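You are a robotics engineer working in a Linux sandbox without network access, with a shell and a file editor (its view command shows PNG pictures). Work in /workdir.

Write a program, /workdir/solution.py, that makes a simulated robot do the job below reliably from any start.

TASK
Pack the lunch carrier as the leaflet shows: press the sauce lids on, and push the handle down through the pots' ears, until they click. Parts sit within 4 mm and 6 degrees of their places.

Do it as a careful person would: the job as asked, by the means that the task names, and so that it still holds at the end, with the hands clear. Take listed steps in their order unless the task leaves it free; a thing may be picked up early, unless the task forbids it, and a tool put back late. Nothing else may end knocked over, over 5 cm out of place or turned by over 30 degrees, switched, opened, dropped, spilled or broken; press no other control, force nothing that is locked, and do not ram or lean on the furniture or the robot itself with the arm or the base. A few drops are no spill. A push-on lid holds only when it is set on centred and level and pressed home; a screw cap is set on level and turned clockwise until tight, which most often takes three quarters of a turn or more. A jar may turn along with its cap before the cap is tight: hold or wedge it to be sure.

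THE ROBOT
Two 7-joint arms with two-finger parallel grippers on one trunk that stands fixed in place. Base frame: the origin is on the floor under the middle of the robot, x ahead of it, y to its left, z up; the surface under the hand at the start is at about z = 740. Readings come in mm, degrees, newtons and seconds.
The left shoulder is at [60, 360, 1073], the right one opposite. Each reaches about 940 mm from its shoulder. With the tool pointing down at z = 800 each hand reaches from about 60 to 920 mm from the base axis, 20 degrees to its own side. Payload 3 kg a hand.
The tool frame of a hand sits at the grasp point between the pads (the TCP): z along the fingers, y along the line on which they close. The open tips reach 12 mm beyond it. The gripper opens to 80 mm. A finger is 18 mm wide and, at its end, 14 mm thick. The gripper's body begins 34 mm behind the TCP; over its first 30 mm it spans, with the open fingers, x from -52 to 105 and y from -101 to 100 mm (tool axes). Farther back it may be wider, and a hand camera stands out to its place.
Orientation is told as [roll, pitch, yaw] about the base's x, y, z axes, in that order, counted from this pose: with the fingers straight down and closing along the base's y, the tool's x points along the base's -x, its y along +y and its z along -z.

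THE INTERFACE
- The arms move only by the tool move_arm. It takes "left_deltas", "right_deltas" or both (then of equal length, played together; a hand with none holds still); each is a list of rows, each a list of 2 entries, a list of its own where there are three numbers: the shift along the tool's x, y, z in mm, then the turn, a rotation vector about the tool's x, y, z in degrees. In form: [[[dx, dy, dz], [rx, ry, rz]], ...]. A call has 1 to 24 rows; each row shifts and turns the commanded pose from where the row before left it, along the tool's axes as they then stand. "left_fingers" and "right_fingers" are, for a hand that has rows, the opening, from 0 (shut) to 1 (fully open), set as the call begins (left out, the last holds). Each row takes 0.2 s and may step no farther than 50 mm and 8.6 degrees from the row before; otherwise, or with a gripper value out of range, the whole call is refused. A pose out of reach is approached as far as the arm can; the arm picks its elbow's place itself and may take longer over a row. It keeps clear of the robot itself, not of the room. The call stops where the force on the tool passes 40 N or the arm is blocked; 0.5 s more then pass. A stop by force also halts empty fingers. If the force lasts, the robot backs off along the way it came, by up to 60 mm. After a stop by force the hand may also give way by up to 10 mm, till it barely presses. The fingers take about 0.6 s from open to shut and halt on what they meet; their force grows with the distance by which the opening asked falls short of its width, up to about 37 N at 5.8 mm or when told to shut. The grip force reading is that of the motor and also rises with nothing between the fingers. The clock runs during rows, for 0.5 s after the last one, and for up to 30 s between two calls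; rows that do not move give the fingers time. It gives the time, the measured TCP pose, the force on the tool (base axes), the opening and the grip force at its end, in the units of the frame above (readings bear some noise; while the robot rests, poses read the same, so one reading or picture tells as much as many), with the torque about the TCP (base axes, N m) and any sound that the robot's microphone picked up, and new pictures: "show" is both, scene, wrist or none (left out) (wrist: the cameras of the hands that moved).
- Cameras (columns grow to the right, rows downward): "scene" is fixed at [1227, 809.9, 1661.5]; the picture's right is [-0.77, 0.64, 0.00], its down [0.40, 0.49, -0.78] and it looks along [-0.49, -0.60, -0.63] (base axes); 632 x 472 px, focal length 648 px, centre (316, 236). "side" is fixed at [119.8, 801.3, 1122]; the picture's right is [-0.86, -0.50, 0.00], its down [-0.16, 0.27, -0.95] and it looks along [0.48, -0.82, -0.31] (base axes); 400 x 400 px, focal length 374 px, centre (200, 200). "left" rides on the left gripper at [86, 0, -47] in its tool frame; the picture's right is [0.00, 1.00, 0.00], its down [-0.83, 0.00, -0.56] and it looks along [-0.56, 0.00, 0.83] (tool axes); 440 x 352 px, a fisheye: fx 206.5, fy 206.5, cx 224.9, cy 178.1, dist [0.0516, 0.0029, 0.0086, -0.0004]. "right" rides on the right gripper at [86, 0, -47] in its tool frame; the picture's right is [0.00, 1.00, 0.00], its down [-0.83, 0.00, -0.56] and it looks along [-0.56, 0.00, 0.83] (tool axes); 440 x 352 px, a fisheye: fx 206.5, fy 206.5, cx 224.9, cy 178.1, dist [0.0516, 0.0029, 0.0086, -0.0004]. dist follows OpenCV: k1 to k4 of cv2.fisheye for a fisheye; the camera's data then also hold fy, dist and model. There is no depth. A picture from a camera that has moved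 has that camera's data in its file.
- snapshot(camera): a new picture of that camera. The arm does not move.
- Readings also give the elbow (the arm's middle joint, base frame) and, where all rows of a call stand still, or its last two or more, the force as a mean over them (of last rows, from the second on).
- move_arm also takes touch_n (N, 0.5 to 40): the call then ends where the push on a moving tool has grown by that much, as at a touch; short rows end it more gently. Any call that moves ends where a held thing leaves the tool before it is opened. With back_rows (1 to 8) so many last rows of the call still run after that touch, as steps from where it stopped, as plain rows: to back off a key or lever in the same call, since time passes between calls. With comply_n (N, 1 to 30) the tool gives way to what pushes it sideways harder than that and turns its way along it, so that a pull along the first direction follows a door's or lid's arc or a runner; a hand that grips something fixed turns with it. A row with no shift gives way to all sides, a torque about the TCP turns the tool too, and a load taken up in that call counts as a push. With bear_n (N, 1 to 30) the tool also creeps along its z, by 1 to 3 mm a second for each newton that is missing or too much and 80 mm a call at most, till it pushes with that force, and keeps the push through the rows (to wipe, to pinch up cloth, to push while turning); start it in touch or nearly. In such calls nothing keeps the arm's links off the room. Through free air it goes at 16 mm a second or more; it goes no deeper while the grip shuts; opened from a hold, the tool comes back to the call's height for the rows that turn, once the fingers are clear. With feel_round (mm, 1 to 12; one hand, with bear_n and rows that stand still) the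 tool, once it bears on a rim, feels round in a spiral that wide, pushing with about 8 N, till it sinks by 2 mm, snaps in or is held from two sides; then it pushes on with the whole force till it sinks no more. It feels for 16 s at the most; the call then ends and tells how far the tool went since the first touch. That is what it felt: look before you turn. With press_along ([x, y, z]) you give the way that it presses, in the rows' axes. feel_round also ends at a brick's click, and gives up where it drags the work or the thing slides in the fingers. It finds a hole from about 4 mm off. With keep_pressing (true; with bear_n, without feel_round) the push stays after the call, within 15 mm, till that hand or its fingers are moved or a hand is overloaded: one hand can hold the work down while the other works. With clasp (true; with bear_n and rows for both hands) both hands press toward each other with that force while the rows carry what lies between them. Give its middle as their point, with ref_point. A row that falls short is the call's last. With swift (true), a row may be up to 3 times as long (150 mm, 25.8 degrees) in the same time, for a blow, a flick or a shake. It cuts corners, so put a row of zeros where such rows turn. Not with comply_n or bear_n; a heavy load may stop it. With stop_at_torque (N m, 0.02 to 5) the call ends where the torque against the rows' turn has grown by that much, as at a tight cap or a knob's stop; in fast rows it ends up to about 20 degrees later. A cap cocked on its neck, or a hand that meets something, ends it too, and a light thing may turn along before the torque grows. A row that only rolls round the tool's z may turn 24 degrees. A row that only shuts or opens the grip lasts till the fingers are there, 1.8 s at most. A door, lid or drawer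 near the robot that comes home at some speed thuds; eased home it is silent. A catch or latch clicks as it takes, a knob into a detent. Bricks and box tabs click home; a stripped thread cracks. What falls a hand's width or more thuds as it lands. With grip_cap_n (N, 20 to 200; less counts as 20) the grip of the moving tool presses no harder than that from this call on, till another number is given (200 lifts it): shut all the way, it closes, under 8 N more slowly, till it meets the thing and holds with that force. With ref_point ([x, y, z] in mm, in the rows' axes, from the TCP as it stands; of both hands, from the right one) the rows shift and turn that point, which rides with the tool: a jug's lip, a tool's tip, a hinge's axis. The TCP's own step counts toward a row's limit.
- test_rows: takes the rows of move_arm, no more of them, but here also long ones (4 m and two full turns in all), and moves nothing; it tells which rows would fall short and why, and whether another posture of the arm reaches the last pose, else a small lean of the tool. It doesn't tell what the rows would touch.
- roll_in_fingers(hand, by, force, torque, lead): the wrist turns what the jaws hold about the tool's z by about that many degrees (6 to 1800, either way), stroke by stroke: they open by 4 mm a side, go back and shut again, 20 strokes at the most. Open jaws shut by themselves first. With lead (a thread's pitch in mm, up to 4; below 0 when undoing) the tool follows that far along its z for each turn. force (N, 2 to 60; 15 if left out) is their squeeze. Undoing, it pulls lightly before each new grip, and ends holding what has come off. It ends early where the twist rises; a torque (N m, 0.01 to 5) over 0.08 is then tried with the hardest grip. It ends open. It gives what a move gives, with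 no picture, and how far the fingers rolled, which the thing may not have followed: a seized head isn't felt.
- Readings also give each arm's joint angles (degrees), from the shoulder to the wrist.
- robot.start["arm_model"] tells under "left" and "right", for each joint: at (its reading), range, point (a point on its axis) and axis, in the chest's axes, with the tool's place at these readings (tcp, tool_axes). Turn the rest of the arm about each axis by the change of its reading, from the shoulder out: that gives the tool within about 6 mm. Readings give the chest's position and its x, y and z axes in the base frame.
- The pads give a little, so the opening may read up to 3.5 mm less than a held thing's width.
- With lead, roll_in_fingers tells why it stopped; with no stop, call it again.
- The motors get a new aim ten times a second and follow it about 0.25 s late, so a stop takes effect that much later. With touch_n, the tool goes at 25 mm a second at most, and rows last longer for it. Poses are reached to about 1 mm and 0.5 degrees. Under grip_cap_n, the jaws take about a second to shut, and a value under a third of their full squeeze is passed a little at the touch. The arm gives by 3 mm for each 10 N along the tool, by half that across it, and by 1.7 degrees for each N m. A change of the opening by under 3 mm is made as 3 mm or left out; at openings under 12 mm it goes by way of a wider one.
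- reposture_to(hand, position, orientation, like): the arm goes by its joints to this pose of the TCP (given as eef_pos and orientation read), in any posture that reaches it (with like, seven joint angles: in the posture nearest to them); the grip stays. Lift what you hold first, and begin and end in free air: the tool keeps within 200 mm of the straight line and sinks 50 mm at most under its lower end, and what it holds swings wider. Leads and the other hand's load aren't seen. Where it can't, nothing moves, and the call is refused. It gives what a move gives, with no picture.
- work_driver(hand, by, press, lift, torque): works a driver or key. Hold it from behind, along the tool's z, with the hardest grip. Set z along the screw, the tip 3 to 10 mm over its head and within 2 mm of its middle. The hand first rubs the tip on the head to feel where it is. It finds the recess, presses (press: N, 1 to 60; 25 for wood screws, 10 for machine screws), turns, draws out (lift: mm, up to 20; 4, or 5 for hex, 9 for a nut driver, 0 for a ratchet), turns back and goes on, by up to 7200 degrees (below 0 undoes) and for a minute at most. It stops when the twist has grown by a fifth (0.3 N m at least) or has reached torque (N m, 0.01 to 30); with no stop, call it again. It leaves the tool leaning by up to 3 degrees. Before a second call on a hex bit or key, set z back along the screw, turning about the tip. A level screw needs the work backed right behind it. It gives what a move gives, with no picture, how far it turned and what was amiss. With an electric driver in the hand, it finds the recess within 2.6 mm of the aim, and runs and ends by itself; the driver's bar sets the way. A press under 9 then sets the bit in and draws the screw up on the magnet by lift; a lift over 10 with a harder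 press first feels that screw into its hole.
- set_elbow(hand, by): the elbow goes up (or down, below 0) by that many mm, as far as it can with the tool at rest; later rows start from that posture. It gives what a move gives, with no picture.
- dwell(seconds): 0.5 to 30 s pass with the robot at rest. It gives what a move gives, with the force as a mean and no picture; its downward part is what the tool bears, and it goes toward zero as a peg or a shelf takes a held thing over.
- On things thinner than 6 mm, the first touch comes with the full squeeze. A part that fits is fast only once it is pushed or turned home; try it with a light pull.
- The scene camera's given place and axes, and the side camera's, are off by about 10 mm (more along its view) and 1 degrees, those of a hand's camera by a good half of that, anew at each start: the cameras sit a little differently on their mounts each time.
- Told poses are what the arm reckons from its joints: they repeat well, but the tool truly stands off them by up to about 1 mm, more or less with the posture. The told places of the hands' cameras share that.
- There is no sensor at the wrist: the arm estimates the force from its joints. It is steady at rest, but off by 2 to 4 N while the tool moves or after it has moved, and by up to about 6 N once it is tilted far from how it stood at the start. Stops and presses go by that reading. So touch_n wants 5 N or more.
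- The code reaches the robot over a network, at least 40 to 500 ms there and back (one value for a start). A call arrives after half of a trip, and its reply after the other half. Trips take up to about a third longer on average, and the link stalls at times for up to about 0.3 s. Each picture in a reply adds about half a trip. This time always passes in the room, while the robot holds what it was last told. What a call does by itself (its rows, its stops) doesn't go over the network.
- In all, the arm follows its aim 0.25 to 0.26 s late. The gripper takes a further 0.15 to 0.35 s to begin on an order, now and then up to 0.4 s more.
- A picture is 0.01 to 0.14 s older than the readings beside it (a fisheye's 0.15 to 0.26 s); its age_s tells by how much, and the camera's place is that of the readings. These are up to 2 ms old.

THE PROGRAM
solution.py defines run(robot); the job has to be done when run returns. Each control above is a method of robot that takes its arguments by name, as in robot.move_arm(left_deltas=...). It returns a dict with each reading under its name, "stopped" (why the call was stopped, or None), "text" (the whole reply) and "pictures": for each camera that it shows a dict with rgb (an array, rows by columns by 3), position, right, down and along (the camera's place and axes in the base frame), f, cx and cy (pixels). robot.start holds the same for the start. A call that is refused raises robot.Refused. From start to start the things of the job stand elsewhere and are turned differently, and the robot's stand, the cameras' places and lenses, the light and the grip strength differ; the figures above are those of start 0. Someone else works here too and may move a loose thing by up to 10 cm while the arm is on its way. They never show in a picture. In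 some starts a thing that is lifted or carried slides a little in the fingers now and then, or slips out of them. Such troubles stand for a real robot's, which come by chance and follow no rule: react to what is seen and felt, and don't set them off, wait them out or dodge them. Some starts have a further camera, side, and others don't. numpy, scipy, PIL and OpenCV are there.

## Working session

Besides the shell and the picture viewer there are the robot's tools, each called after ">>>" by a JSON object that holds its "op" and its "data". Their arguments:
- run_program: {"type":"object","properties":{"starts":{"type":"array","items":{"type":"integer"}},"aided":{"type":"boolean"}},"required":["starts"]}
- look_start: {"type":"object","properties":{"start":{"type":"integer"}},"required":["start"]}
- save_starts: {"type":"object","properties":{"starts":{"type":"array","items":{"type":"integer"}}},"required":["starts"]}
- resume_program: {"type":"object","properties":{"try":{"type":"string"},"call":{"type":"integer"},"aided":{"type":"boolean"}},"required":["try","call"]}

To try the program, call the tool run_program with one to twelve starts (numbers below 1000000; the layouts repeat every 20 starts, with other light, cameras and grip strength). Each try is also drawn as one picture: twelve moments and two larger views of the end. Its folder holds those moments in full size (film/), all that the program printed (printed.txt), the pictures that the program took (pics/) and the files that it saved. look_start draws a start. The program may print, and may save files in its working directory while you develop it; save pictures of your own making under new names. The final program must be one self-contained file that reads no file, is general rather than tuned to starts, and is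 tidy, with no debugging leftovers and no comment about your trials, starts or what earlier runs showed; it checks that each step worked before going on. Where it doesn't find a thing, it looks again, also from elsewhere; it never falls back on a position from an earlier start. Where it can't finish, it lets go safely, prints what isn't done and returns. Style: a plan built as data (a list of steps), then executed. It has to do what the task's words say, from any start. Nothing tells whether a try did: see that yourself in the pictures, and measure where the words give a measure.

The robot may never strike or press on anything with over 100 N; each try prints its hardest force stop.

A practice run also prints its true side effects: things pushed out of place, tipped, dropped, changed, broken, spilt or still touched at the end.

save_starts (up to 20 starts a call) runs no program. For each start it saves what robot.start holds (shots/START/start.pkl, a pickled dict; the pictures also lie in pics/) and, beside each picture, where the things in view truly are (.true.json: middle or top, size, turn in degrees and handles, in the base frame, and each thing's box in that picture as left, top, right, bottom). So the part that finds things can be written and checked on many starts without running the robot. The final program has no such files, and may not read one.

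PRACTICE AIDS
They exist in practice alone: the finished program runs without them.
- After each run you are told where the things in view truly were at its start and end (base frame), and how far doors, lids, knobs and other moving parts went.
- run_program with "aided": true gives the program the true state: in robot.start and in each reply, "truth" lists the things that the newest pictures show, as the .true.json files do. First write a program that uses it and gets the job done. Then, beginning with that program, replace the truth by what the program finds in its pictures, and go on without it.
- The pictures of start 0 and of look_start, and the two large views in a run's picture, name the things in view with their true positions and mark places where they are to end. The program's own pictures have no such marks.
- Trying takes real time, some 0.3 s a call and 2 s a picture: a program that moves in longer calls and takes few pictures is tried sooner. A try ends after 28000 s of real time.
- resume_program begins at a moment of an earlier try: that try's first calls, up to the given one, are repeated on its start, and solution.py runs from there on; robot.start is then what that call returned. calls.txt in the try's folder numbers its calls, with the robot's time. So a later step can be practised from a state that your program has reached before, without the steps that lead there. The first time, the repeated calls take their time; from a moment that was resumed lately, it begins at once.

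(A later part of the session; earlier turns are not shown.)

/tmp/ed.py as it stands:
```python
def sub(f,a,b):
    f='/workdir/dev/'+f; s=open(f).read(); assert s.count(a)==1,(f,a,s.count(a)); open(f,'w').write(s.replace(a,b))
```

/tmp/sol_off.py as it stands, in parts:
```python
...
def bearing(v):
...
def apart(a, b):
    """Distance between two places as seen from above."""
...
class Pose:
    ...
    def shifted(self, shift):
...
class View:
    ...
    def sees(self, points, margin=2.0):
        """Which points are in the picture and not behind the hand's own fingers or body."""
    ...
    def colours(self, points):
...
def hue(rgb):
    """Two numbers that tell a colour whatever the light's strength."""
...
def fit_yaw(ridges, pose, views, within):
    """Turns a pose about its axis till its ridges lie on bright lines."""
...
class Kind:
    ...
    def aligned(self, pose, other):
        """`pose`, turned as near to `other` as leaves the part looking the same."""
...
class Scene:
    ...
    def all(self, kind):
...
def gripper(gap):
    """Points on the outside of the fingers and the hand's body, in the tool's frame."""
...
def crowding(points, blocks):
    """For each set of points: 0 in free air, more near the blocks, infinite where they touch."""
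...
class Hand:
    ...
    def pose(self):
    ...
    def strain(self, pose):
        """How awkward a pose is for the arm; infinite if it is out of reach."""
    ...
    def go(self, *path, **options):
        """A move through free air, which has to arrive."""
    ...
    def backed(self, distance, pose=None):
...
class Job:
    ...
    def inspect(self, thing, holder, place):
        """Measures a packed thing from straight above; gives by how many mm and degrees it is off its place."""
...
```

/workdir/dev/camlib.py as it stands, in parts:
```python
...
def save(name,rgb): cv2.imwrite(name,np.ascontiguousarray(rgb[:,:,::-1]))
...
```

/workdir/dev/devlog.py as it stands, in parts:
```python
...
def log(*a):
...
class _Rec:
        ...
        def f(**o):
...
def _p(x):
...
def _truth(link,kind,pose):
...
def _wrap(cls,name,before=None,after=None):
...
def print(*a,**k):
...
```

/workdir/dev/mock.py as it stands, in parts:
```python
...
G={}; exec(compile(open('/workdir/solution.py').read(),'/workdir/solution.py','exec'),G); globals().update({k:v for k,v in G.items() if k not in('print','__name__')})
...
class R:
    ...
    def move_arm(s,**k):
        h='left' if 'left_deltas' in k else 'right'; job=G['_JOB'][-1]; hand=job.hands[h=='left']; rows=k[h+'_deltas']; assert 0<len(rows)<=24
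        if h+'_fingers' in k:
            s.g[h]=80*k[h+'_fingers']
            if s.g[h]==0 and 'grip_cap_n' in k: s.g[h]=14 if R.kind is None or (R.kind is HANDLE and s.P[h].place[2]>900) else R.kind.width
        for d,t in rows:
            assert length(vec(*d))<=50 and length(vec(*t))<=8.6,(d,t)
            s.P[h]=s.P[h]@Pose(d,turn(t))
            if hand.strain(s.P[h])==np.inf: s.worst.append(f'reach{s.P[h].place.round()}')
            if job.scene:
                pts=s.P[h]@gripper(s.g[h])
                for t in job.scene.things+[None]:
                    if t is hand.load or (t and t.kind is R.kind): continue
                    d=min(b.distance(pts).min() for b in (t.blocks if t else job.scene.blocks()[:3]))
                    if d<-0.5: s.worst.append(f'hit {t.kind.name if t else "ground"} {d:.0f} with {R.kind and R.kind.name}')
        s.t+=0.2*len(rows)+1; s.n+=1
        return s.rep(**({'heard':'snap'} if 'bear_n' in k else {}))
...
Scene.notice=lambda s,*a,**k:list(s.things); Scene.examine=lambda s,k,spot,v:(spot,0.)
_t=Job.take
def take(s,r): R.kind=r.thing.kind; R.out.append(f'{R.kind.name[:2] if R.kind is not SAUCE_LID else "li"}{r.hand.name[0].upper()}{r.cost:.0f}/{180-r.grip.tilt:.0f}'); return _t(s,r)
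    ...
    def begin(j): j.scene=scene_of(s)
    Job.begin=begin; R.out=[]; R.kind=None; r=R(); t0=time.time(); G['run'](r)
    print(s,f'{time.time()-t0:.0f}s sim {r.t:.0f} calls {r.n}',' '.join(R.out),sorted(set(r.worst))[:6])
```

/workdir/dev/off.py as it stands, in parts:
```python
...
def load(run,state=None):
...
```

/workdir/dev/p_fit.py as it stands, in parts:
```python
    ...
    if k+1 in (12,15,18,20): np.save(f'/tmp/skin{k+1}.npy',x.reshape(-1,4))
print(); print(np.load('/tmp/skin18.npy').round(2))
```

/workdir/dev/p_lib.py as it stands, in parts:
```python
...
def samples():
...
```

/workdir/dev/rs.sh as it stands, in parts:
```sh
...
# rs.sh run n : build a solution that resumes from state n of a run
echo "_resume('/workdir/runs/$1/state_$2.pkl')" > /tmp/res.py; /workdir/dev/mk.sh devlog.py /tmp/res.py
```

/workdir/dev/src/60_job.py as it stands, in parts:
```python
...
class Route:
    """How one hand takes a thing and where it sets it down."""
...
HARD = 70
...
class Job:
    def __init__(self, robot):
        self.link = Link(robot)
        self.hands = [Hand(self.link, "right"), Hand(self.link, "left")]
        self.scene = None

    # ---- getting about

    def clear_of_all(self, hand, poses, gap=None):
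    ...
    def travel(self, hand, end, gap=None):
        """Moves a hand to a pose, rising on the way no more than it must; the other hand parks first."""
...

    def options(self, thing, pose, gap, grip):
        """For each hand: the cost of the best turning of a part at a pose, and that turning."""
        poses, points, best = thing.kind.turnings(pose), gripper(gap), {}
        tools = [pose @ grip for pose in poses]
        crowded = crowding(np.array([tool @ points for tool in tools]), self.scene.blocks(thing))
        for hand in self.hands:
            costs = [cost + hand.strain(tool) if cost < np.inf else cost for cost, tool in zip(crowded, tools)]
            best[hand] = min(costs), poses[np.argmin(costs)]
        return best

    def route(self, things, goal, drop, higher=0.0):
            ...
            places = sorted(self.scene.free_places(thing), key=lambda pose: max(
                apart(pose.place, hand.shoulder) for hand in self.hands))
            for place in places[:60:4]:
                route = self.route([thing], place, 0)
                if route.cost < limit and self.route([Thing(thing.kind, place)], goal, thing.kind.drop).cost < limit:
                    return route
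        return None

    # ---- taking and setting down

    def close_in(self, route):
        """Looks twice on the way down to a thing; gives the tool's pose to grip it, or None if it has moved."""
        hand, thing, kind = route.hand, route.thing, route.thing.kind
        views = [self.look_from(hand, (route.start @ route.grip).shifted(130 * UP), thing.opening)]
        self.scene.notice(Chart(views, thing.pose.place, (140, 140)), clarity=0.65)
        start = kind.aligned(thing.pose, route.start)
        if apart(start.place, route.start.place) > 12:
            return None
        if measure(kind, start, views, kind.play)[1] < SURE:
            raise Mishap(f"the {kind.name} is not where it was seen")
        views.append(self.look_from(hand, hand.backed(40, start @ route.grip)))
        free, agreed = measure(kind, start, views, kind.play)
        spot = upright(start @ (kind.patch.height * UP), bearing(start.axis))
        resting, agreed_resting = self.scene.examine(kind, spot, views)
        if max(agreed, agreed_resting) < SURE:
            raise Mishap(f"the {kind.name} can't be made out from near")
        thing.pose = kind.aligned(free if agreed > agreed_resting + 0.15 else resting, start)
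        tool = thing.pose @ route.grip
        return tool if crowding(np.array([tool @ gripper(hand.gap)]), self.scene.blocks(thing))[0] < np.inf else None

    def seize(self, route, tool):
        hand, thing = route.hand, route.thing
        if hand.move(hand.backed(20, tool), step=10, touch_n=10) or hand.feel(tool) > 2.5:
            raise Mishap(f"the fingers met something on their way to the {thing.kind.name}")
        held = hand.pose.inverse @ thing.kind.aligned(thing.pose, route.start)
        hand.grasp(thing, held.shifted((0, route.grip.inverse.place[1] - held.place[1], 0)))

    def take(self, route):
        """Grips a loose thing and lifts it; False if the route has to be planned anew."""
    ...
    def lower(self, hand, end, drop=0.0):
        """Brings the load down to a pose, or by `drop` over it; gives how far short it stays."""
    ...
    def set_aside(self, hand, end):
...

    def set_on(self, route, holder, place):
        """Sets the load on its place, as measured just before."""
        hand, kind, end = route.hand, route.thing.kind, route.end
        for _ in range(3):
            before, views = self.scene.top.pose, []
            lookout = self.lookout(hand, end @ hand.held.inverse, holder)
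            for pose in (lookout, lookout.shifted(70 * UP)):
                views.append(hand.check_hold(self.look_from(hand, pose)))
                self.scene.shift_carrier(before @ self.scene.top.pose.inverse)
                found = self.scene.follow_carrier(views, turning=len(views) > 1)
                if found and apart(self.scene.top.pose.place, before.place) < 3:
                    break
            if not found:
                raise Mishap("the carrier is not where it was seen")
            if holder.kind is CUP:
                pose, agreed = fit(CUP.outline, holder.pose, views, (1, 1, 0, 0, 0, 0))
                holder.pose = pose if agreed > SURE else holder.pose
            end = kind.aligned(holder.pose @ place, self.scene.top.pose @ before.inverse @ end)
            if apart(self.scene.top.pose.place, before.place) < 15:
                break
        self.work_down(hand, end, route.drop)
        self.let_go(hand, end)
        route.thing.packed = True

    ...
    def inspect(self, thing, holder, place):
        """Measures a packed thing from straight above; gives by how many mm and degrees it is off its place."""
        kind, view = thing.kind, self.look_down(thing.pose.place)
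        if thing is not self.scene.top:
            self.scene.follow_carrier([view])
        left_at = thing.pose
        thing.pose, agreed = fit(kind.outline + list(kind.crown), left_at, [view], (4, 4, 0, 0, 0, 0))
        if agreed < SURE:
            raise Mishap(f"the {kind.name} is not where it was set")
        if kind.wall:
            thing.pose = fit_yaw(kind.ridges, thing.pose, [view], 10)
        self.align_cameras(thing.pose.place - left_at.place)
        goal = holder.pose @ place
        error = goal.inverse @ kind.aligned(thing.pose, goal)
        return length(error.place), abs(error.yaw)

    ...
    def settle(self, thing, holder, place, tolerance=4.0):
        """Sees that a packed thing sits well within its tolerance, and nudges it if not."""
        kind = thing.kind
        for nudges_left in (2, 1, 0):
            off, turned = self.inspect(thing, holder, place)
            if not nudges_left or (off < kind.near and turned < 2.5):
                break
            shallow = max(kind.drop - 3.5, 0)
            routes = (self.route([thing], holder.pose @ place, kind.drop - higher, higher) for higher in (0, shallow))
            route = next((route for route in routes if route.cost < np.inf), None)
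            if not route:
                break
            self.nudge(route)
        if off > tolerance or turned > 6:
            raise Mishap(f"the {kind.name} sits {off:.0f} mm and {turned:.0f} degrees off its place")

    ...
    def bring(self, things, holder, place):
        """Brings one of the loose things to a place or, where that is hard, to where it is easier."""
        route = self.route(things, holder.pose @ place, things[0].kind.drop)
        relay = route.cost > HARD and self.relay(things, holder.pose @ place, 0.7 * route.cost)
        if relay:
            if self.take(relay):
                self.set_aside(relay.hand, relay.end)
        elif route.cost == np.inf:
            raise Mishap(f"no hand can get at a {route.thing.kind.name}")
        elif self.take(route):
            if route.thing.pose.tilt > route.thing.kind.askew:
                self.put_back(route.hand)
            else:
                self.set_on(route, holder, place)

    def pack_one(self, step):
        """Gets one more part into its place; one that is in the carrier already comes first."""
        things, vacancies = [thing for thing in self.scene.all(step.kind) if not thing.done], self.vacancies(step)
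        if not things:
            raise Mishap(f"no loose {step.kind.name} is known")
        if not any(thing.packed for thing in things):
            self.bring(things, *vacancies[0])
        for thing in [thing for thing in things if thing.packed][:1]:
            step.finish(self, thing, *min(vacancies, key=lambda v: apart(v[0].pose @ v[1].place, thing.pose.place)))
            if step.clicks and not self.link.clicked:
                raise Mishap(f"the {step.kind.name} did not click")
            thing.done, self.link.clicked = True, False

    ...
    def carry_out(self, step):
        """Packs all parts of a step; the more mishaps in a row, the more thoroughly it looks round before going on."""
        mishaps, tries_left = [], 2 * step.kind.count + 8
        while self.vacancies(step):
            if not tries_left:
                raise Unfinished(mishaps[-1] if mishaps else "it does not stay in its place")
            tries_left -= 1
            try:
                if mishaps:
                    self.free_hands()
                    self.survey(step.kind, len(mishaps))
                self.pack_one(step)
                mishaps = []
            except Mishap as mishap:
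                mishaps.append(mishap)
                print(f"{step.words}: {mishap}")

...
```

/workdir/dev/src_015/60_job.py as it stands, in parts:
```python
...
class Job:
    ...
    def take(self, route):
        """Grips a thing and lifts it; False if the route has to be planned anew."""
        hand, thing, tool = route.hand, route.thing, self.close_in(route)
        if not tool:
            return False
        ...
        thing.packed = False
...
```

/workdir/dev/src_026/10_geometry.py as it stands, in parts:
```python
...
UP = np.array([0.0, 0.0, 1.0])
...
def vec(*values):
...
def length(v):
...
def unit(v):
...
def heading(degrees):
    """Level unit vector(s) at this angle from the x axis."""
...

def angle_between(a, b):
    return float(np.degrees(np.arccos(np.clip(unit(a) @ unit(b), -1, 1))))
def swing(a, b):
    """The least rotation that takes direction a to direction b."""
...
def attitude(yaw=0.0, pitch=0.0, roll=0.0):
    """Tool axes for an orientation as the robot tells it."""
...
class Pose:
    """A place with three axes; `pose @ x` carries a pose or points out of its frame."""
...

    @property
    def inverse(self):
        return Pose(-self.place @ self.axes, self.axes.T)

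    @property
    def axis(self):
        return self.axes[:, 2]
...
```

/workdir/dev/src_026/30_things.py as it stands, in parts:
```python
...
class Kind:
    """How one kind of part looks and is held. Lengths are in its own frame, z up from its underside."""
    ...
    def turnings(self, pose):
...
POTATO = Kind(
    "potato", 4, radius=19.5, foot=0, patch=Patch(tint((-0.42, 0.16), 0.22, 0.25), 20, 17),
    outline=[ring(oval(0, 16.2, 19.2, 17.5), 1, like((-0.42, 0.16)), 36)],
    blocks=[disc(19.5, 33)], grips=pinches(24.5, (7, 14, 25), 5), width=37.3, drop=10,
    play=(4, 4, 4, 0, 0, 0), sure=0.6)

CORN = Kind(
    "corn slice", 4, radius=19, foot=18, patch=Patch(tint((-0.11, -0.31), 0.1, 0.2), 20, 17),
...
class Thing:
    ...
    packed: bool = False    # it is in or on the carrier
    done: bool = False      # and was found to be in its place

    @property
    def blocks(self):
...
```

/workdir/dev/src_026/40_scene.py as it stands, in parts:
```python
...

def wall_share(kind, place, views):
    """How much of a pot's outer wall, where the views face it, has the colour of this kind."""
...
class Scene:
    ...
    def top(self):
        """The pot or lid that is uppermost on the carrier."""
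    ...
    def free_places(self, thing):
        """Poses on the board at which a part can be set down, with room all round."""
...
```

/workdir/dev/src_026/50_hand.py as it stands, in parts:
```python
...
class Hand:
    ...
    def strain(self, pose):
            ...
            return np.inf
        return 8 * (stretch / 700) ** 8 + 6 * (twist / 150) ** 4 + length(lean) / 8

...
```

View /workdir/v/a.png

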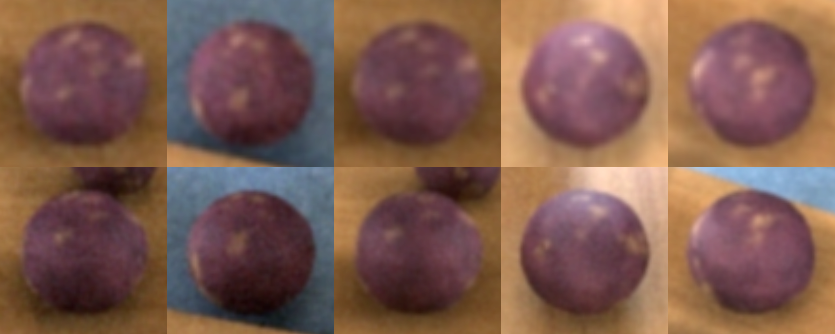

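```bash
cd /workdir/dev; cp -r src src_027; python3 - <<'E'
import sys,numpy as np,textwrap; sys.path.insert(0,'/tmp')
from ed import sub
X=np.load('/tmp/skin18.npy'); X[:,0]%=360; X=X[np.argsort(-X[:,1])]
items=[f'({x[0]:.0f}, {x[1]:.0f}, {x[2]:.0f}, {x[3]:.2f})' for x in X]
rows=[', '.join(items[i:i+5]) for i in range(0,18,5)]
sub('src/10_geometry.py','''def angle_between(a, b):''','''def globe(longitude, latitude):
    """Unit vectors at these angles."""
    return heading(longitude) * np.cos(np.radians(latitude))[:, None] + UP * np.sin(np.radians(latitude))[:, None]


def angle_between(a, b):''')
sub('src/30_things.py','''CORN = Kind(''','''# A potato is flat underneath. Its tan marks show how it lies: longitude, latitude, size and strength of each.
MARKS = vec('''+(',\n'+' '*12).join(rows)+''')
CORE = Pose(16.4 * UP)
ROLLING_GRIPS = [CORE @ Pose(axes=attitude(yaw, lean)) @ Pose(-8 * UP)
                 for yaw in range(0, 360, 15) for lean in (-25, -12, 0, 14, 28, 40)]

CORN = Kind(''')
sub('src/30_things.py','''    done: bool = False      # and was found to be in its place
''','''    done: bool = False      # and was found to be in its place
    top: tuple = (0, 0, 1)  # the way a potato's top points; its pose is always taken as level
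''')
sub('src/30_things.py','''    @property
    def opening(self):''','''    @property
    def rolled(self):
        return angle_between(vec(*self.top), UP) > 15

    @property
    def opening(self):''')
sub('src/40_scene.py','''def wall_share(''','''def potato_top(pose, views):
    """The way a potato's top points: straight up, unless its marks match much better another way."""
    ways = globe(137.5 * np.arange(700), np.degrees(np.arcsin(np.linspace(1, -1, 700))))
    longitude, latitude, size, strength = MARKS.T
    skins = np.stack([np.exp((ways @ globe(longitude + yaw, latitude).T - 1) / np.radians(size) ** 2) @ strength
                      for yaw in range(0, 360, 5)], 1)
    lies = np.array([swing(UP, way).T for way in ways])
    points, tan, weight = (pose @ CORE).place + ways * (19.2, 19.2, 17) @ lies, 0, 1e-9
    for view in views:
        facing = (unit(view.camera.place - points) * (ways @ lies)).sum(-1)
        seen = np.clip(facing - 0.35, 0, 0.35) * view.sees(points) / length(view.camera.place - pose.place)
        tan, weight = tan - seen * hue(view.colours(points))[..., 1], weight + seen
    tan, weight = tan / weight, weight / weight.sum(1, keepdims=True)
    tan -= (weight * tan).sum(1, keepdims=True)
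    spread = (weight * tan ** 2).sum(1, keepdims=True) + weight @ skins ** 2 - (weight @ skins) ** 2
    match = (2 * (weight * tan) @ skins / (spread + 1e-9)).max(1)
    return ways[match.argmax()] if match.max() > max(0.7, match[:4].max() + 0.15) else UP


def wall_share(''')
E
cat > p_test3.py <<'E'
import p_lib,inspect
from p_lib import *
src=inspect.getsource(potato_top).replace("    return ways[","    return ways,match\n    return ways[")
exec(src)
res=[]
for o in samples()[int(sys.argv[1])::2]:
    for vs in (o['views'],o['views'][:1]):
        W,S=potato_top(Pose(o['place']),vs); a=S.argmax(); far=S[W@W[a]<np.cos(np.radians(25))].max()
        res.append((len(vs),o['t']['tilt'],angle_between(W[a],UP),S[a],far,S[:4].max()))
np.save(f'/tmp/res{sys.argv[1]}.npy',res)
E
cat > p_sum.py <<'E'
import numpy as np
np.set_printoptions(precision=2,suppress=True)
R=np.concatenate([np.load(f'/tmp/res{i}.npy') for i in (0,1)])
for n in (2,1):
    r=R[R[:,0]==n][:,1:]; u=r[r[:,0]<5]; k=r[r[:,0]>5]
    print(n,'up: wrong',(u[:,1]>12).sum(),'worst lead',(u[:,2]-u[:,4]).max().round(2),'level',np.percentile(u[:,4],[0,10,50]),'| tilted: err',np.abs(k[:,0]-k[:,1]).max().round(),'score',np.sort(k[:,2])[:4],'lead',np.sort(k[:,2]-k[:,4])[:4],'next',(k[:,2]-k[:,3]).min().round(2))
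    print(u[u[:,1]>12][:8])
E
export OMP_NUM_THREADS=1; python3 p_test3.py 0 & python3 p_test3.py 1; wait; python3 p_sum.py
```

```text
2 up: wrong 107 worst lead 0.25 level [0.43 0.76 0.84] | tilted: err 6.0 score [0.73 0.83 0.83 0.84] lead [0.13 0.32 0.44 0.46] next 0.1
[[  0.   180.     0.76   0.76   0.76]
 [  0.   180.     0.89   0.89   0.89]
 [  0.   180.     0.88   0.88   0.88]
 [  0.   180.     0.81   0.81   0.81]
 [  0.   180.     0.8    0.8    0.8 ]
 [  0.   180.     0.89   0.89   0.89]
 [  0.    35.79   0.68   0.63   0.43]
 [  0.   180.     0.87   0.87   0.87]]
1 up: wrong 69 worst lead 0.1 level [0.6  0.72 0.81] | tilted: err 6.0 score [0.76 0.8  0.83 0.84] lead [0.08 0.43 0.47 0.51] next 0.02
[[  0.   180.     0.71   0.71   0.71]
 [  0.   180.     0.87   0.87   0.87]
 [  0.    96.82   0.68   0.62   0.61]
 [  0.   180.     0.79   0.79   0.79]
 [  0.   180.     0.81   0.81   0.81]
 [  0.   180.     0.76   0.76   0.76]
 [  0.   180.     0.68   0.68   0.68]
 [  0.   180.     0.81   0.81   0.81]]
```

```bash
cd /workdir/dev; sed -i 's/np.linspace(1, -1, 700)/np.linspace(1, -0.999, 700)/' src/40_scene.py; export OMP_NUM_THREADS=1; python3 p_test3.py 0 & python3 p_test3.py 1; wait; python3 p_sum.py; cp src/40_scene.py /tmp/keep.py; python3 - <<'E'
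import sys; sys.path.insert(0,'/tmp')
from ed import sub
sub('src/40_scene.py','''    spread = (weight * tan ** 2).sum(1, keepdims=True) + weight @ skins ** 2 - (weight @ skins) ** 2
    match = (2 * (weight * tan) @ skins / (spread + 1e-9)).max(1)
''','''    spread = (weight * tan ** 2).sum(1, keepdims=True) * (weight @ skins ** 2 - (weight @ skins) ** 2)
    match = ((weight * tan) @ skins / np.sqrt(spread + 1e-9)).max(1)
''')
E
python3 p_test3.py 0 & python3 p_test3.py 1; wait; python3 p_sum.py
```

```text
2 up: wrong 7 worst lead 0.25 level [0.43 0.76 0.84] | tilted: err 3.0 score [0.73 0.83 0.83 0.84] lead [0.13 0.32 0.44 0.46] next 0.1
[[  0.    35.78   0.68   0.63   0.43]
 [  0.   117.29   0.55   0.54   0.5 ]
 [  0.   117.29   0.57   0.49   0.48]
 [  0.   124.75   0.64   0.63   0.45]
 [  0.   124.75   0.67   0.6    0.6 ]
 [  0.    38.23   0.75   0.71   0.71]
 [  0.    66.99   0.51   0.51   0.51]]
1 up: wrong 5 worst lead 0.1 level [0.6  0.72 0.81] | tilted: err 5.0 score [0.76 0.8  0.83 0.84] lead [0.08 0.45 0.47 0.51] next 0.03
[[  0.    96.79   0.67   0.62   0.61]
 [  0.    96.79   0.62   0.6    0.6 ]
 [  0.   124.75   0.71   0.67   0.67]
 [  0.    43.49   0.72   0.64   0.62]
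 [  0.   116.92   0.8    0.79   0.79]]
2 up: wrong 7 worst lead 0.24 level [0.44 0.78 0.85] | tilted: err 3.0 score [0.8  0.85 0.85 0.85] lead [0.19 0.32 0.43 0.44] next 0.12
[[  0.    35.78   0.68   0.63   0.44]
 [  0.   117.29   0.58   0.54   0.52]
 [  0.   117.29   0.59   0.53   0.53]
 [  0.   124.75   0.64   0.64   0.52]
 [  0.   124.75   0.67   0.63   0.63]
 [  0.   117.29   0.62   0.6    0.6 ]
 [  0.    38.23   0.77   0.77   0.77]]
1 up: wrong 5 worst lead 0.07 level [0.61 0.74 0.82] | tilted: err 5.0 score [0.8  0.81 0.84 0.84] lead [0.12 0.4  0.44 0.44] next 0.07
[[  0.    96.79   0.68   0.66   0.62]
 [  0.    96.79   0.62   0.61   0.61]
 [  0.   124.75   0.71   0.68   0.68]
 [  0.    43.49   0.75   0.69   0.69]
 [  0.   116.92   0.83   0.8    0.8 ]]
```

```bash
cd /workdir/dev; python3 - <<'E'
import sys; sys.path.insert(0,'/tmp')
from ed import sub
J='src/60_job.py'
sub('src/40_scene.py','max(0.7, match[:4].max() + 0.15)','max(0.75, match[:4].max() + 0.1)')
sub(J,'''        self.scene = None

''','''        self.scene = None
        self.rolls_left = 10    # after so many turnings the potatoes are packed as they lie

''')
sub(J,'''    def options(self, thing, pose, gap, grip):
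        """For each hand: the cost of the best turning of a part at a pose, and that turning."""
        poses, points, best = thing.kind.turnings(pose), gripper(gap), {}
        tools = [pose @ grip for pose in poses]
        crowded = crowding(np.array([tool @ points for tool in tools]), self.scene.blocks(thing))
        for hand in self.hands:
            costs = [cost + hand.strain(tool) if cost < np.inf else cost for cost, tool in zip(crowded, tools)]
            best[hand] = min(costs), poses[np.argmin(costs)]
        return best
''','''    def costs(self, thing, tools, gap):
        """For each hand: how hard it is to hold a thing with each of these tool poses."""
        points = gripper(gap)
        crowded = crowding(np.array([tool @ points for tool in tools]), self.scene.blocks(thing))
        return {hand: crowded + [cost < np.inf and hand.strain(tool) for cost, tool in zip(crowded, tools)]
                for hand in self.hands}

    def options(self, thing, pose, gap, grip):
        """For each hand: the cost of the best turning of a part at a pose, and that turning."""
        poses = thing.kind.turnings(pose)
        costs = self.costs(thing, [pose @ grip for pose in poses], gap)
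        return {hand: (costs[hand].min(), poses[costs[hand].argmin()]) for hand in self.hands}
''')
sub(J,'''    # ---- taking and setting down
''','''    def rolling_route(self, potato):
        """A route to a free place that brings a potato's top as far up as one grip can."""
        start, routes = Pose(potato.pose.place), []
        axes = np.array([grip.axes for grip in ROLLING_GRIPS])
        tilts = np.degrees(np.arccos(np.clip(potato.top @ axes @ axes[:, 2].T, -1, 1)))
        picks = self.costs(potato, [start @ grip for grip in ROLLING_GRIPS], potato.opening)
        places = sorted(self.scene.free_places(potato), key=lambda pose: apart(pose.place, self.scene.top.pose.place))
        for place in places[:48:4]:
            puts = self.costs(potato, [place @ grip for grip in ROLLING_GRIPS], potato.kind.width + 5)
            for hand in self.hands:
                costs = tilts + 0.5 * (picks[hand][:, None] + puts[hand])
                pick, put = (ROLLING_GRIPS[k] for k in np.unravel_index(costs.argmin(), costs.shape))
                routes.append(Route(costs.min(), hand, potato, pick, start, place @ put @ pick.inverse, 0))
        return min(routes, key=lambda route: route.cost)

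    # ---- taking and setting down
''')
sub(J,'''        tool = thing.pose @ route.grip
        return tool if''','''        if kind is POTATO:
            expected, thing.top = thing.top, potato_top(thing.pose, views)
            if angle_between(expected, thing.top) > 15:
                return None
        tool = thing.pose @ route.grip
        return tool if''')
sub(J,'''    def set_on(self, route, holder, place):''','''    def roll(self, potato):
        """Turns a potato toward lying on its flat underside, and leaves it on the board."""
        self.rolls_left -= 1
        route = self.rolling_route(potato)
        if route.cost == np.inf:
            self.rolls_left = 0
        elif self.take(route):
            self.set_aside(route.hand, route.end)
            potato.pose, potato.top = Pose((potato.pose @ CORE).place - CORE.place), route.end.axes @ potato.top

    def set_on(self, route, holder, place):''')
sub('src/30_things.py','''    top: tuple = (0, 0, 1)  # the way a potato's top points; its pose is always taken as level
''','''    top = UP                # the way a potato's top points; its pose is always taken as level
''')
sub('src/30_things.py','angle_between(vec(*self.top), UP)','angle_between(self.top, UP)')
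E
grep -n "def take" -A8 src/60_job.py; grep -n "def nudge" -A16 src/60_job.py
```

```text
224:    def take(self, route):
225-        """Grips a loose thing and lifts it; False if the route has to be planned anew."""
226-        tool = self.close_in(route)
227-        if tool:
228-            self.seize(route, tool)
229-            route.hand.go(route.hand.aim.shifted(25 * UP), step=12)
230-        return bool(tool)
231-
232-    def lookout(self, hand, tool, holder):
349:    def nudge(self, route):
350-        """Grips a thing that lies amiss in the carrier and moves it to its place; a short way it barely lifts it."""
351-        hand, thing, tool = route.hand, route.thing, route.start @ route.grip
352-        self.travel(hand, hand.backed(45, tool), thing.opening)
353-        self.seize(route, tool)
354-        if length(route.end.place - route.start.place) < 10:
355-            tool = thing.kind.aligned(route.end, route.start) @ hand.held.inverse
356-            hand.go(hand.aim.shifted(3 * UP), tool.shifted(3 * UP), step=4)
357-            hand.feel(tool)
358-        else:
359-            hand.go(hand.aim.shifted(25 * UP), step=12)
360-            self.lower(hand, route.end, route.drop)
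361-        self.let_go(hand, route.end)
362-
363-    def settle(self, thing, holder, place, tolerance=4.0):
364-        """Sees that a packed thing sits well within its tolerance, and nudges it if not."""
365-        kind = thing.kind
```

```bash
cd /workdir/dev; python3 - <<'E'
import sys; sys.path.insert(0,'/tmp')
from ed import sub
J='src/60_job.py'
sub(J,'''    def seize(self, route, tool):''','''    def reach_in(self, route):
        """Goes to just over a thing that has been measured in the carrier; gives the tool's pose to grip it."""
        tool = route.start @ route.grip
        self.travel(route.hand, route.hand.backed(45, tool), route.thing.opening)
        return tool

    def seize(self, route, tool):''')
sub(J,'''        """Grips a loose thing and lifts it; False if the route has to be planned anew."""
        tool = self.close_in(route)
''','''        """Grips a thing and lifts it; False if the route has to be planned anew."""
        tool = self.reach_in(route) if route.thing.packed else self.close_in(route)
''')
sub(J,'''        hand, thing, tool = route.hand, route.thing, route.start @ route.grip
        self.travel(hand, hand.backed(45, tool), thing.opening)
        self.seize(route, tool)
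        if length(route.end.place - route.start.place) < 10:
            tool = thing.kind.aligned(route.end, route.start) @ hand.held.inverse
''','''        hand = route.hand
        if length(route.end.place - route.start.place) < 10:
            self.seize(route, self.reach_in(route))
            tool = route.thing.kind.aligned(route.end, route.start) @ hand.held.inverse
''')
sub(J,'''            hand.go(hand.aim.shifted(25 * UP), step=12)
            self.lower(hand, route.end, route.drop)
''','''            self.take(route)
            self.lower(hand, route.end, route.drop)
''')
sub(J,'''    def roll(self, potato):
        """Turns a potato toward lying on its flat underside, and leaves it on the board."""
        self.rolls_left -= 1
        route = self.rolling_route(potato)
        if route.cost == np.inf:
            self.rolls_left = 0
        elif self.take(route):
            self.set_aside(route.hand, route.end)
            potato.pose, potato.top = Pose((potato.pose @ CORE).place - CORE.place), route.end.axes @ potato.top
''','''    def roll(self, thing):
        """Turns a rolled potato toward its flat underside and leaves it on the board; tells if there was a way."""
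        route = thing.rolled and self.rolls_left and self.rolling_route(thing)
        if not route or route.cost == np.inf:
            return False
        self.rolls_left -= 1
        if self.take(route):
            self.set_aside(route.hand, route.end)
            thing.pose, thing.top = Pose((thing.pose @ CORE).place - CORE.place), route.end.axes @ thing.top
        return True
''')
sub(J,'''            thing.pose = fit_yaw(kind.ridges, thing.pose, [view], 10)
''','''            thing.pose = fit_yaw(kind.ridges, thing.pose, [view], 10)
        if kind is POTATO:
            thing.top = potato_top(thing.pose, [view])
''')
sub(J,'''            off, turned = self.inspect(thing, holder, place)
''','''            off, turned = self.inspect(thing, holder, place)
            if self.roll(thing):
                return
''')
sub(J,'''        relay = route.cost > HARD''','''        if self.roll(route.thing):
            return
        relay = route.cost > HARD''')
sub(J,"thing.done, self.link.clicked = True, False","thing.done, self.link.clicked = thing.packed, False")
sub(J,"2 * step.kind.count + 8","4 * step.kind.count + 8")
sub('devlog.py',"_JOB=[]","""_pt=potato_top
def potato_top(pose,views):
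    r=_pt(pose,views); log(f'TOP tilt {angle_between(r,UP):.0f} toward {bearing(r):.0f}'+_truth(_JOB[0].link,POTATO,pose)); return r
_wrap(Job,'rolling_route',None,lambda s,m,r,t:f'ROLL {angle_between(t.top,UP):.0f} -> {angle_between(r.end.axes@t.top,UP):.0f} '+_p(r))
_JOB=[]""")
sub('mock.py',"_t=Job.take","""def _top(pose,views):
    t=min(G['_JOB'][-1].scene.all(POTATO),key=lambda t:apart(t.pose.place,pose.place))
    if t.pose.place[2]<745 and not R.rolled:
        R.rolled=True; a=np.radians(R.rng.choice([180,162,130,100,64])); return np.sin(a)*heading(R.rng.uniform(0,360))+np.cos(a)*UP
    return t.top
G['potato_top']=_top; R.rng=np.random.default_rng()
_rr=Job.rolling_route
def rr(s,t): r=_rr(s,t); R.out.append(f'<{angle_between(t.top,UP):.0f}>{angle_between(r.end.axes@t.top,UP):.0f}'); return r
Job.rolling_route=rr
_t=Job.take""")
sub('mock.py',"R.out=[]; ","R.out=[]; R.rolled=False; ")
E
./mk.sh devlog.py; export OMP_NUM_THREADS=1; (python3 mock.py 0 1 2 3 4 5 6 7 8 9 > /tmp/m1.txt 2>&1 &  python3 mock.py 10 11 12 13 14 15 16 17 18 19 > /tmp/m2.txt 2>&1; wait); cat /tmp/m1.txt /tmp/m2.txt | grep -v 'is packed' | sed 's/ ye[LR].*ha[RL][0-9/]*//' | cut -c1-220; awk 'length>120' src/*.py
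```

```text
0 14s sim 792 calls 357 poR29/7 poR38/7 poR41/7 <180>115 poR123/25 <115>50 poR55/25 <50>2 poR6/12 poR33/7 poR47/7 ['reach[ 444. -408.  808.]', 'reach[ 445. -406.  803.]', 'reach[ 445. -406.  815.]', 'reach[ 445. -407.  8
1 13s sim 801 calls 365 poR31/7 poR36/7 poR35/7 poR47/7 <180>115 poR123/25 <115>50 poR55/25 <50>2 poR6/12 poR38/7 []
2 13s sim 779 calls 352 poR31/7 poR36/7 poR39/7 poR63/7 <162>127 poR148/12 <127>63 poR69/25 <63>7 poR13/25 poR39/7 []
3 12s sim 726 calls 327 poR33/7 poR37/7 poR35/7 poR46/7 <100>62 poR75/0 <62>6 poR11/25 poR38/7 []
4 11s sim 707 calls 327 poR32/7 poR36/7 poR34/7 poR47/7 <100>62 poR70/14 <62>9 poR14/28 poR37/7 ['reach[ 638. -181.  929.]', 'reach[ 638. -181.  933.]', 'reach[ 639. -180.  903.]', 'reach[ 639. -180.  905.]', 'reach[ 639
5 13s sim 772 calls 348 poR30/7 poR36/7 poR34/7 poR48/7 <180>115 poR125/25 <115>52 poR62/40 <52>2 poL8/12 poR41/7 ['hit corn slice -2 with potato', 'reach[ 433. -146.  810.]', 'reach[ 434. -146.  807.]', 'reach[ 434. -15
6 9s sim 636 calls 298 poR28/7 poR35/7 poR35/7 poR41/7 []
7 13s sim 754 calls 341 poR32/7 poR38/7 poR35/7 poR48/7 <162>97 poR111/25 <97>32 poR40/40 <32>5 poR8/28 poR38/7 ['hit corn slice -1 with potato', 'reach[ 480. -366.  803.]', 'reach[ 481. -366.  804.]', 'reach[ 481. -367.
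8 14s sim 803 calls 369 poR29/7 poR34/7 poR38/7 poR46/7 <180>115 poR124/40 <115>58 poR63/40 <58>12 poR19/12 poR37/7 []
9 12s sim 749 calls 343 poR30/7 poR35/7 poR36/7 poR46/7 <100>35 poR45/40 <35>6 poR9/14 poR37/7 ['reach[ 443. -409.  810.]', 'reach[ 444. -407.  822.]', 'reach[ 444. -408.  807.]', 'reach[ 444. -408.  815.]', 'reach[ 444.
10 10s sim 693 calls 325 poR29/7 poR34/7 poR34/7 poR43/7 []
11 12s sim 751 calls 346 poR29/7 poR34/7 poR34/7 poR51/7 <100>35 poR50/25 <35>6 poL13/0 poR41/7 ['reach[ 420. -165.  803.]', 'reach[ 421. -169.  806.]', 'reach[ 422. -165.  801.]', 'reach[ 423. -178.  811.]', 'reach[ 425
12 10s sim 698 calls 312 poR33/7 poR37/7 poR35/7 poR44/7 []
13 13s sim 783 calls 359 poR30/7 poR36/7 poR34/7 poR47/7 <130>99 poR108/12 <99>59 poL65/0 <59>19 poL25/0 <19>5 poL9/14 poR41/7 ['reach[ 425. -121.  820.]', 'reach[ 427. -136.  828.]', 'reach[ 429. -151.  837.]', 'reach[ 
14 10s sim 677 calls 309 poR31/7 poR35/7 poR37/7 poR42/7 []
15 11s sim 730 calls 328 poR32/7 poR36/7 poR35/7 poR42/7 []
16 10s sim 686 calls 311 poR31/7 poR37/7 poR35/7 poR43/7 []
17 9s sim 662 calls 302 poR28/7 poR34/7 poR37/7 poR41/7 []
18 13s sim 718 calls 327 poR33/7 poR37/7 poR35/7 poR48/7 <100>35 poR47/25 <35>7 poR12/0 poR40/7 []
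19 15s sim 793 calls 367 poR31/7 poR35/7 poR34/7 poR39/14 <130>122 poR142/40 <122>73 poR79/25 <73>9 poR14/25 poR37/7 ['reach[ 439. -205.  812.]', 'reach[ 439. -206.  810.]', 'reach[ 440. -205.  807.]', 'reach[ 440. -205.
```

```bash
cd /workdir/dev; python3 - <<'E'
import sys; sys.path.insert(0,'/tmp')
from ed import sub
J='src/60_job.py'
sub(J,'''        places = sorted(self.scene.free_places(potato), key=lambda pose: apart(pose.place, self.scene.top.pose.place))
        for place in places[:48:4]:
''','''        places = self.scene.free_places(potato)
        for place in places[::len(places) // 24 + 1]:
''')
sub(J,'''                costs = tilts + 0.5 * (picks[hand][:, None] + puts[hand])
''','''                cramped = np.minimum(puts[hand], 40).mean()
                costs = tilts + picks[hand][:, None] + puts[hand] + cramped
''')
sub(J,'''        """A route to a free place that brings a potato's top as far up as one grip can."""''',
'''        """A route to a roomy place that brings a potato's top as far up as one grip can."""''')
sub('src/50_hand.py','''        return 8 * (stretch / 700) ** 8 + 6''','''        return 8 * (stretch / 700) ** 8 + (410 / stretch) ** 10 + 6''')
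E
./mk.sh devlog.py; export OMP_NUM_THREADS=1; (python3 mock.py 0 1 2 3 4 5 6 7 8 9 > /tmp/m1.txt 2>&1 &  python3 mock.py 10 11 12 13 14 15 16 17 18 19 > /tmp/m2.txt 2>&1; wait); cat /tmp/m1.txt /tmp/m2.txt | grep -v 'is packed' | sed 's/ ye[LR].* gr/ gr/; s/.*calls//' | cut -c1-230; awk 'length>120' src/*.py
```

```text
 359 poR33/7 poR38/7 poR42/7 <162>106 poR143/40 <106>41 poR69/40 <41>3 poR27/14 poR34/7 poR47/7 grR4/0 saL15/5 saL17/5 liL33/0 liL29/0 liR38/0 reL8/0 haR27/55 []
 339 poR31/7 poR36/7 poR35/7 poR47/7 <64>12 poR47/12 poR39/7 grR4/0 saL17/10 saL19/5 liL36/0 liL27/0 liL52/0 liL33/0 reL12/0 haR27/55 []
 347 poR32/7 poR37/7 poR39/7 poR63/7 <64>28 poR69/14 <28>1 poL19/0 poL42/7 grR5/0 saL18/10 saL18/5 liL36/0 liL53/0 liL34/0 reL11/0 haR26/55 []
 329 poR34/7 poR37/7 poR35/7 poR46/7 <130>66 poR103/25 <66>4 poR34/25 poR39/7 grR4/0 saL17/5 saL28/5 liR33/0 liR33/0 reL11/0 haR27/55 []
 341 poR32/7 poR36/7 poR35/7 poR47/7 <162>98 poR134/40 <98>34 poR67/40 <34>5 poR29/14 poR38/7 grR3/0 saR17/5 saR20/10 liR31/0 liR36/0 reL12/0 haR27/55 ['hit corn slice -1 with potato']
 343 poR31/7 poR36/7 poR34/7 poR48/7 <162>118 poR162/25 <118>53 poR84/25 <53>4 poR33/12 poR39/7 grR3/0 saR17/5 saL21/5 liR34/0 liR35/0 reL12/0 haR27/55 []
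 298 poR30/7 poR36/7 poR35/7 poR47/7 grR3/0 saR18/5 saR20/10 liR30/0 liR34/0 reL14/0 haR27/55 []
 340 poR32/7 poR38/7 poR35/7 poR48/7 <162>100 poR143/25 <100>37 poR70/25 <37>3 poR30/14 poR39/7 grR3/0 saL15/5 saL23/5 liL35/0 liL36/0 reL8/0 haR27/55 []
 366 poR30/7 poR35/7 poR40/7 poR46/7 <180>115 poR151/40 <115>50 poR79/40 <50>2 poR29/40 poR38/7 grR3/0 saR14/5 saR15/10 liR28/0 liR26/0 liR30/0 reL8/0 reR7/0 haR30/55 []
 343 poR30/7 poR35/7 poR36/7 poR46/7 <130>66 poR99/40 <66>7 poR39/25 poR39/7 grR4/0 saL15/10 saL16/5 liL36/0 liL36/0 liL30/0 reL10/0 haR27/55 []
 324 poR31/7 poR36/7 poR34/7 poR43/7 grR3/0 saR15/5 saR17/10 liR30/0 liR41/0 liR26/0 reL6/0 reR7/0 haR29/55 []
 339 poR29/7 poR35/7 poR35/7 poR51/7 <130>75 poR129/25 <75>10 poR47/25 poR38/7 grR3/0 saR15/5 saR17/10 liR29/0 liR32/0 reL9/0 reR7/0 haR29/55 []
 312 poR33/7 poR37/7 poR35/7 poR44/7 grR4/0 saL15/10 saL17/5 liL35/0 liR41/0 liR29/0 reL10/0 haR27/55 []
 330 poR30/7 poR36/7 poR34/7 poR47/7 <100>35 poR73/25 <35>5 poR32/25 poR38/7 grR3/0 saR17/5 saL22/5 liR35/0 liR35/0 reL18/0 haR27/55 []
 310 poR32/7 poR35/7 poR37/7 poR42/7 grR4/0 saL15/10 saL15/5 liL35/0 liL51/0 liL31/0 reL11/0 haR27/55 []
 326 poR32/7 poR37/7 poR36/7 poR42/7 grR5/0 saL15/10 saL18/5 liL34/0 liL28/0 liR41/0 liR30/0 reL9/0 haR27/55 []
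 310 poR31/7 poR37/7 poR35/7 poR43/7 grR3/0 saL15/5 saL19/5 liL33/0 liL33/0 liL26/0 reL13/0 haR27/55 []
 304 poR29/7 poR35/7 poR38/7 poR41/7 grR3/0 saR16/10 saL20/10 liR33/0 liR33/0 reL14/0 haR27/55 []
 342 poR33/7 poR38/7 poR35/7 poR48/7 <180>115 poR147/25 <115>50 poL84/40 <50>2 poR31/12 poR39/7 grR4/0 saL16/5 saL23/5 liL33/0 liL35/0 reL9/0 haR27/55 []
 340 poR31/7 poR35/7 poR34/7 poR39/14 <64>13 poR68/40 poR39/7 grR3/0 saR17/5 saR17/10 liR31/0 liR33/0 liR24/0 reL7/0 reR7/0 haR30/55 []
```

```bash
cd /workdir/dev; sed -i 's/(410 \/ stretch) \*\* 10/(360 \/ stretch) ** 16/' src/50_hand.py; python3 - <<'E'
import sys; sys.path.insert(0,'/tmp')
from ed import sub
sub('mock.py',"with {R.kind and R.kind.name}')","with {R.kind and R.kind.name} in {[f.name for f in __import__(\"traceback\").extract_stack() if f.name not in (\"g\",\"f\",\"move\",\"move_arm\",\"go\")][-3:]}')")
E
./mk.sh devlog.py; export OMP_NUM_THREADS=1; (python3 mock.py 0 1 2 3 4 4 4 5 5 7 7 8 9 > /tmp/m1.txt 2>&1 &  python3 mock.py 0 1 9 9 11 11 13 13 13 18 18 19 19 > /tmp/m2.txt 2>&1; wait); cat /tmp/m1.txt /tmp/m2.txt | grep -v 'is packed' | sed 's/ ye[LR].* gr/ gr/; s/s sim.*calls [0-9]*//; s/poR[0-9]*\/7 //g' | cut -c1-260
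```

```text
0 19 <100>39 poR72/25 <39>1 poR22/0 grR3/0 saL14/5 saL17/5 liL30/0 liL27/0 liL34/0 reL9/0 haR27/55 []
1 18 <180>115 poR149/25 <115>50 poR78/25 <50>2 poR27/12 grR4/0 saL16/10 saL18/5 liL36/0 liL27/0 liL47/0 liL30/0 reL12/0 haR26/55 []
2 17 <64>25 poR65/14 <25>0 poR17/0 grR5/0 saL17/10 saL17/5 liL33/0 liL48/0 liL31/0 reL11/0 haR26/55 []
3 19 <180>115 poR148/40 <115>50 poR76/40 <50>2 poR26/40 grR3/0 saL16/5 saL24/5 liL33/0 liL32/0 reL11/0 haR26/55 []
4 17 <130>65 poR112/25 <65>13 poR44/12 grR2/0 saR17/5 saR20/10 liR30/0 liR36/0 reL12/0 haR26/55 []
4 17 <100>35 poR82/25 <35>8 poR31/0 grR2/0 saR17/5 saR20/10 liR30/0 liR36/0 reL12/0 haR26/55 []
4 19 <180>115 poR150/40 <115>52 poR83/40 <52>2 poR30/28 grR2/0 saR17/5 saR20/10 liR30/0 liR36/0 reL12/0 haR26/55 ["hit corn slice -1 with potato in ['take', 'seize', 'feel']"]
5 15 <64>10 poR46/25 grR2/0 saR17/5 saL20/5 liR34/0 liL34/0 reL13/0 haR26/55 []
5 17 <64>52 poR82/12 <52>1 poR31/12 grR2/0 saR17/5 saL20/5 liR34/0 liL34/0 reL13/0 haR26/55 []
7 16 <64>13 poR48/12 grR3/0 saL15/5 saL20/5 liL33/0 liL32/0 reL8/0 haR27/55 []
7 16 <64>12 poR50/28 grR3/0 saL15/5 saL20/5 liL33/0 liL32/0 reL8/0 haR27/55 []
8 20 <130>87 poR125/12 <87>22 poR48/25 <22>3 poR22/25 grR2/0 saR14/5 saR15/10 liR28/0 liR26/0 liR30/0 reL8/0 reR7/0 haR29/55 []
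9 20 <130>91 poR123/25 <91>26 poR57/40 <26>1 poR19/14 grR3/0 saL14/10 saL16/5 liL33/0 liL31/0 liL27/0 reL10/0 haR26/55 []
0 18 <100>37 poR71/40 <37>3 poR24/14 grR3/0 saL14/5 saL17/5 liL30/0 liL27/0 liL34/0 reL9/0 haR27/55 []
1 18 <162>110 poR140/12 <110>45 poR73/25 <45>5 poR28/12 grR4/0 saL16/10 saL18/5 liL36/0 liL27/0 liL47/0 liL30/0 reL12/0 haR26/55 []
9 17 <64>42 poR69/0 <42>4 poR26/28 grR3/0 saL14/10 saL16/5 liL33/0 liL31/0 liL27/0 reL10/0 haR26/55 []
9 17 <130>67 poR98/25 <67>2 poR28/25 grR3/0 saL14/10 saL16/5 liL33/0 liL31/0 liL27/0 reL10/0 haR26/55 []
11 18 <180>115 poR157/40 <115>62 poR92/28 <62>9 poR39/28 grR2/0 saR15/5 saR17/10 liR29/0 liR31/0 reL8/0 reR7/0 haR28/55 []
11 19 <180>115 poR157/40 <115>62 poR92/28 <62>9 poR39/28 grR2/0 saR15/5 saR17/10 liR29/0 liR31/0 reL8/0 reR7/0 haR28/55 []
13 21 <180>115 poR149/25 <115>52 poR84/25 <52>2 poR30/12 grR2/0 saR17/5 saL22/5 liL34/0 liL39/0 reL17/0 haR26/55 ['reach[ 638. -180.  933.]', 'reach[ 639. -180.  910.]', 'reach[ 639. -180.  914.]', 'reach[ 639. -180.  915.]', 'reach[ 639. -180.  919.]', 'reach
13 21 <130>81 poR116/40 <81>30 poR57/12 <30>2 poR24/0 grR2/0 saR17/5 saL22/5 liL34/0 liL39/0 reL17/0 haR26/55 ['reach[ 638. -180.  933.]', 'reach[ 639. -180.  910.]', 'reach[ 639. -180.  914.]', 'reach[ 639. -180.  915.]', 'reach[ 639. -180.  919.]', 'reach[ 6
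13 21 <180>115 poR149/25 <115>52 poR84/25 <52>2 poR30/12 grR2/0 saR17/5 saL22/5 liL34/0 liL39/0 reL17/0 haR26/55 ['reach[ 638. -180.  933.]', 'reach[ 639. -180.  910.]', 'reach[ 639. -180.  914.]', 'reach[ 639. -180.  915.]', 'reach[ 639. -180.  919.]', 'reach
18 19 <162>121 poR153/25 <121>57 poR86/25 <57>6 poR33/12 grR3/0 saL15/10 saL17/5 liL32/0 liL33/0 reL10/0 haR27/55 []
18 14 <64>1 poR37/40 grR3/0 saL15/10 saL17/5 liL32/0 liL33/0 reL10/0 haR27/55 []
19 17 poR39/14 <130>78 poR120/25 <78>14 poR37/25 grR2/0 saR17/5 saR17/10 liR30/0 liR33/0 liR24/0 reL7/0 reR7/0 haR29/55 []
19 16 poR39/14 <64>4 poR57/40 grR2/0 saR17/5 saR17/10 liR30/0 liR33/0 liR24/0 reL7/0 reR7/0 haR29/55 []
```

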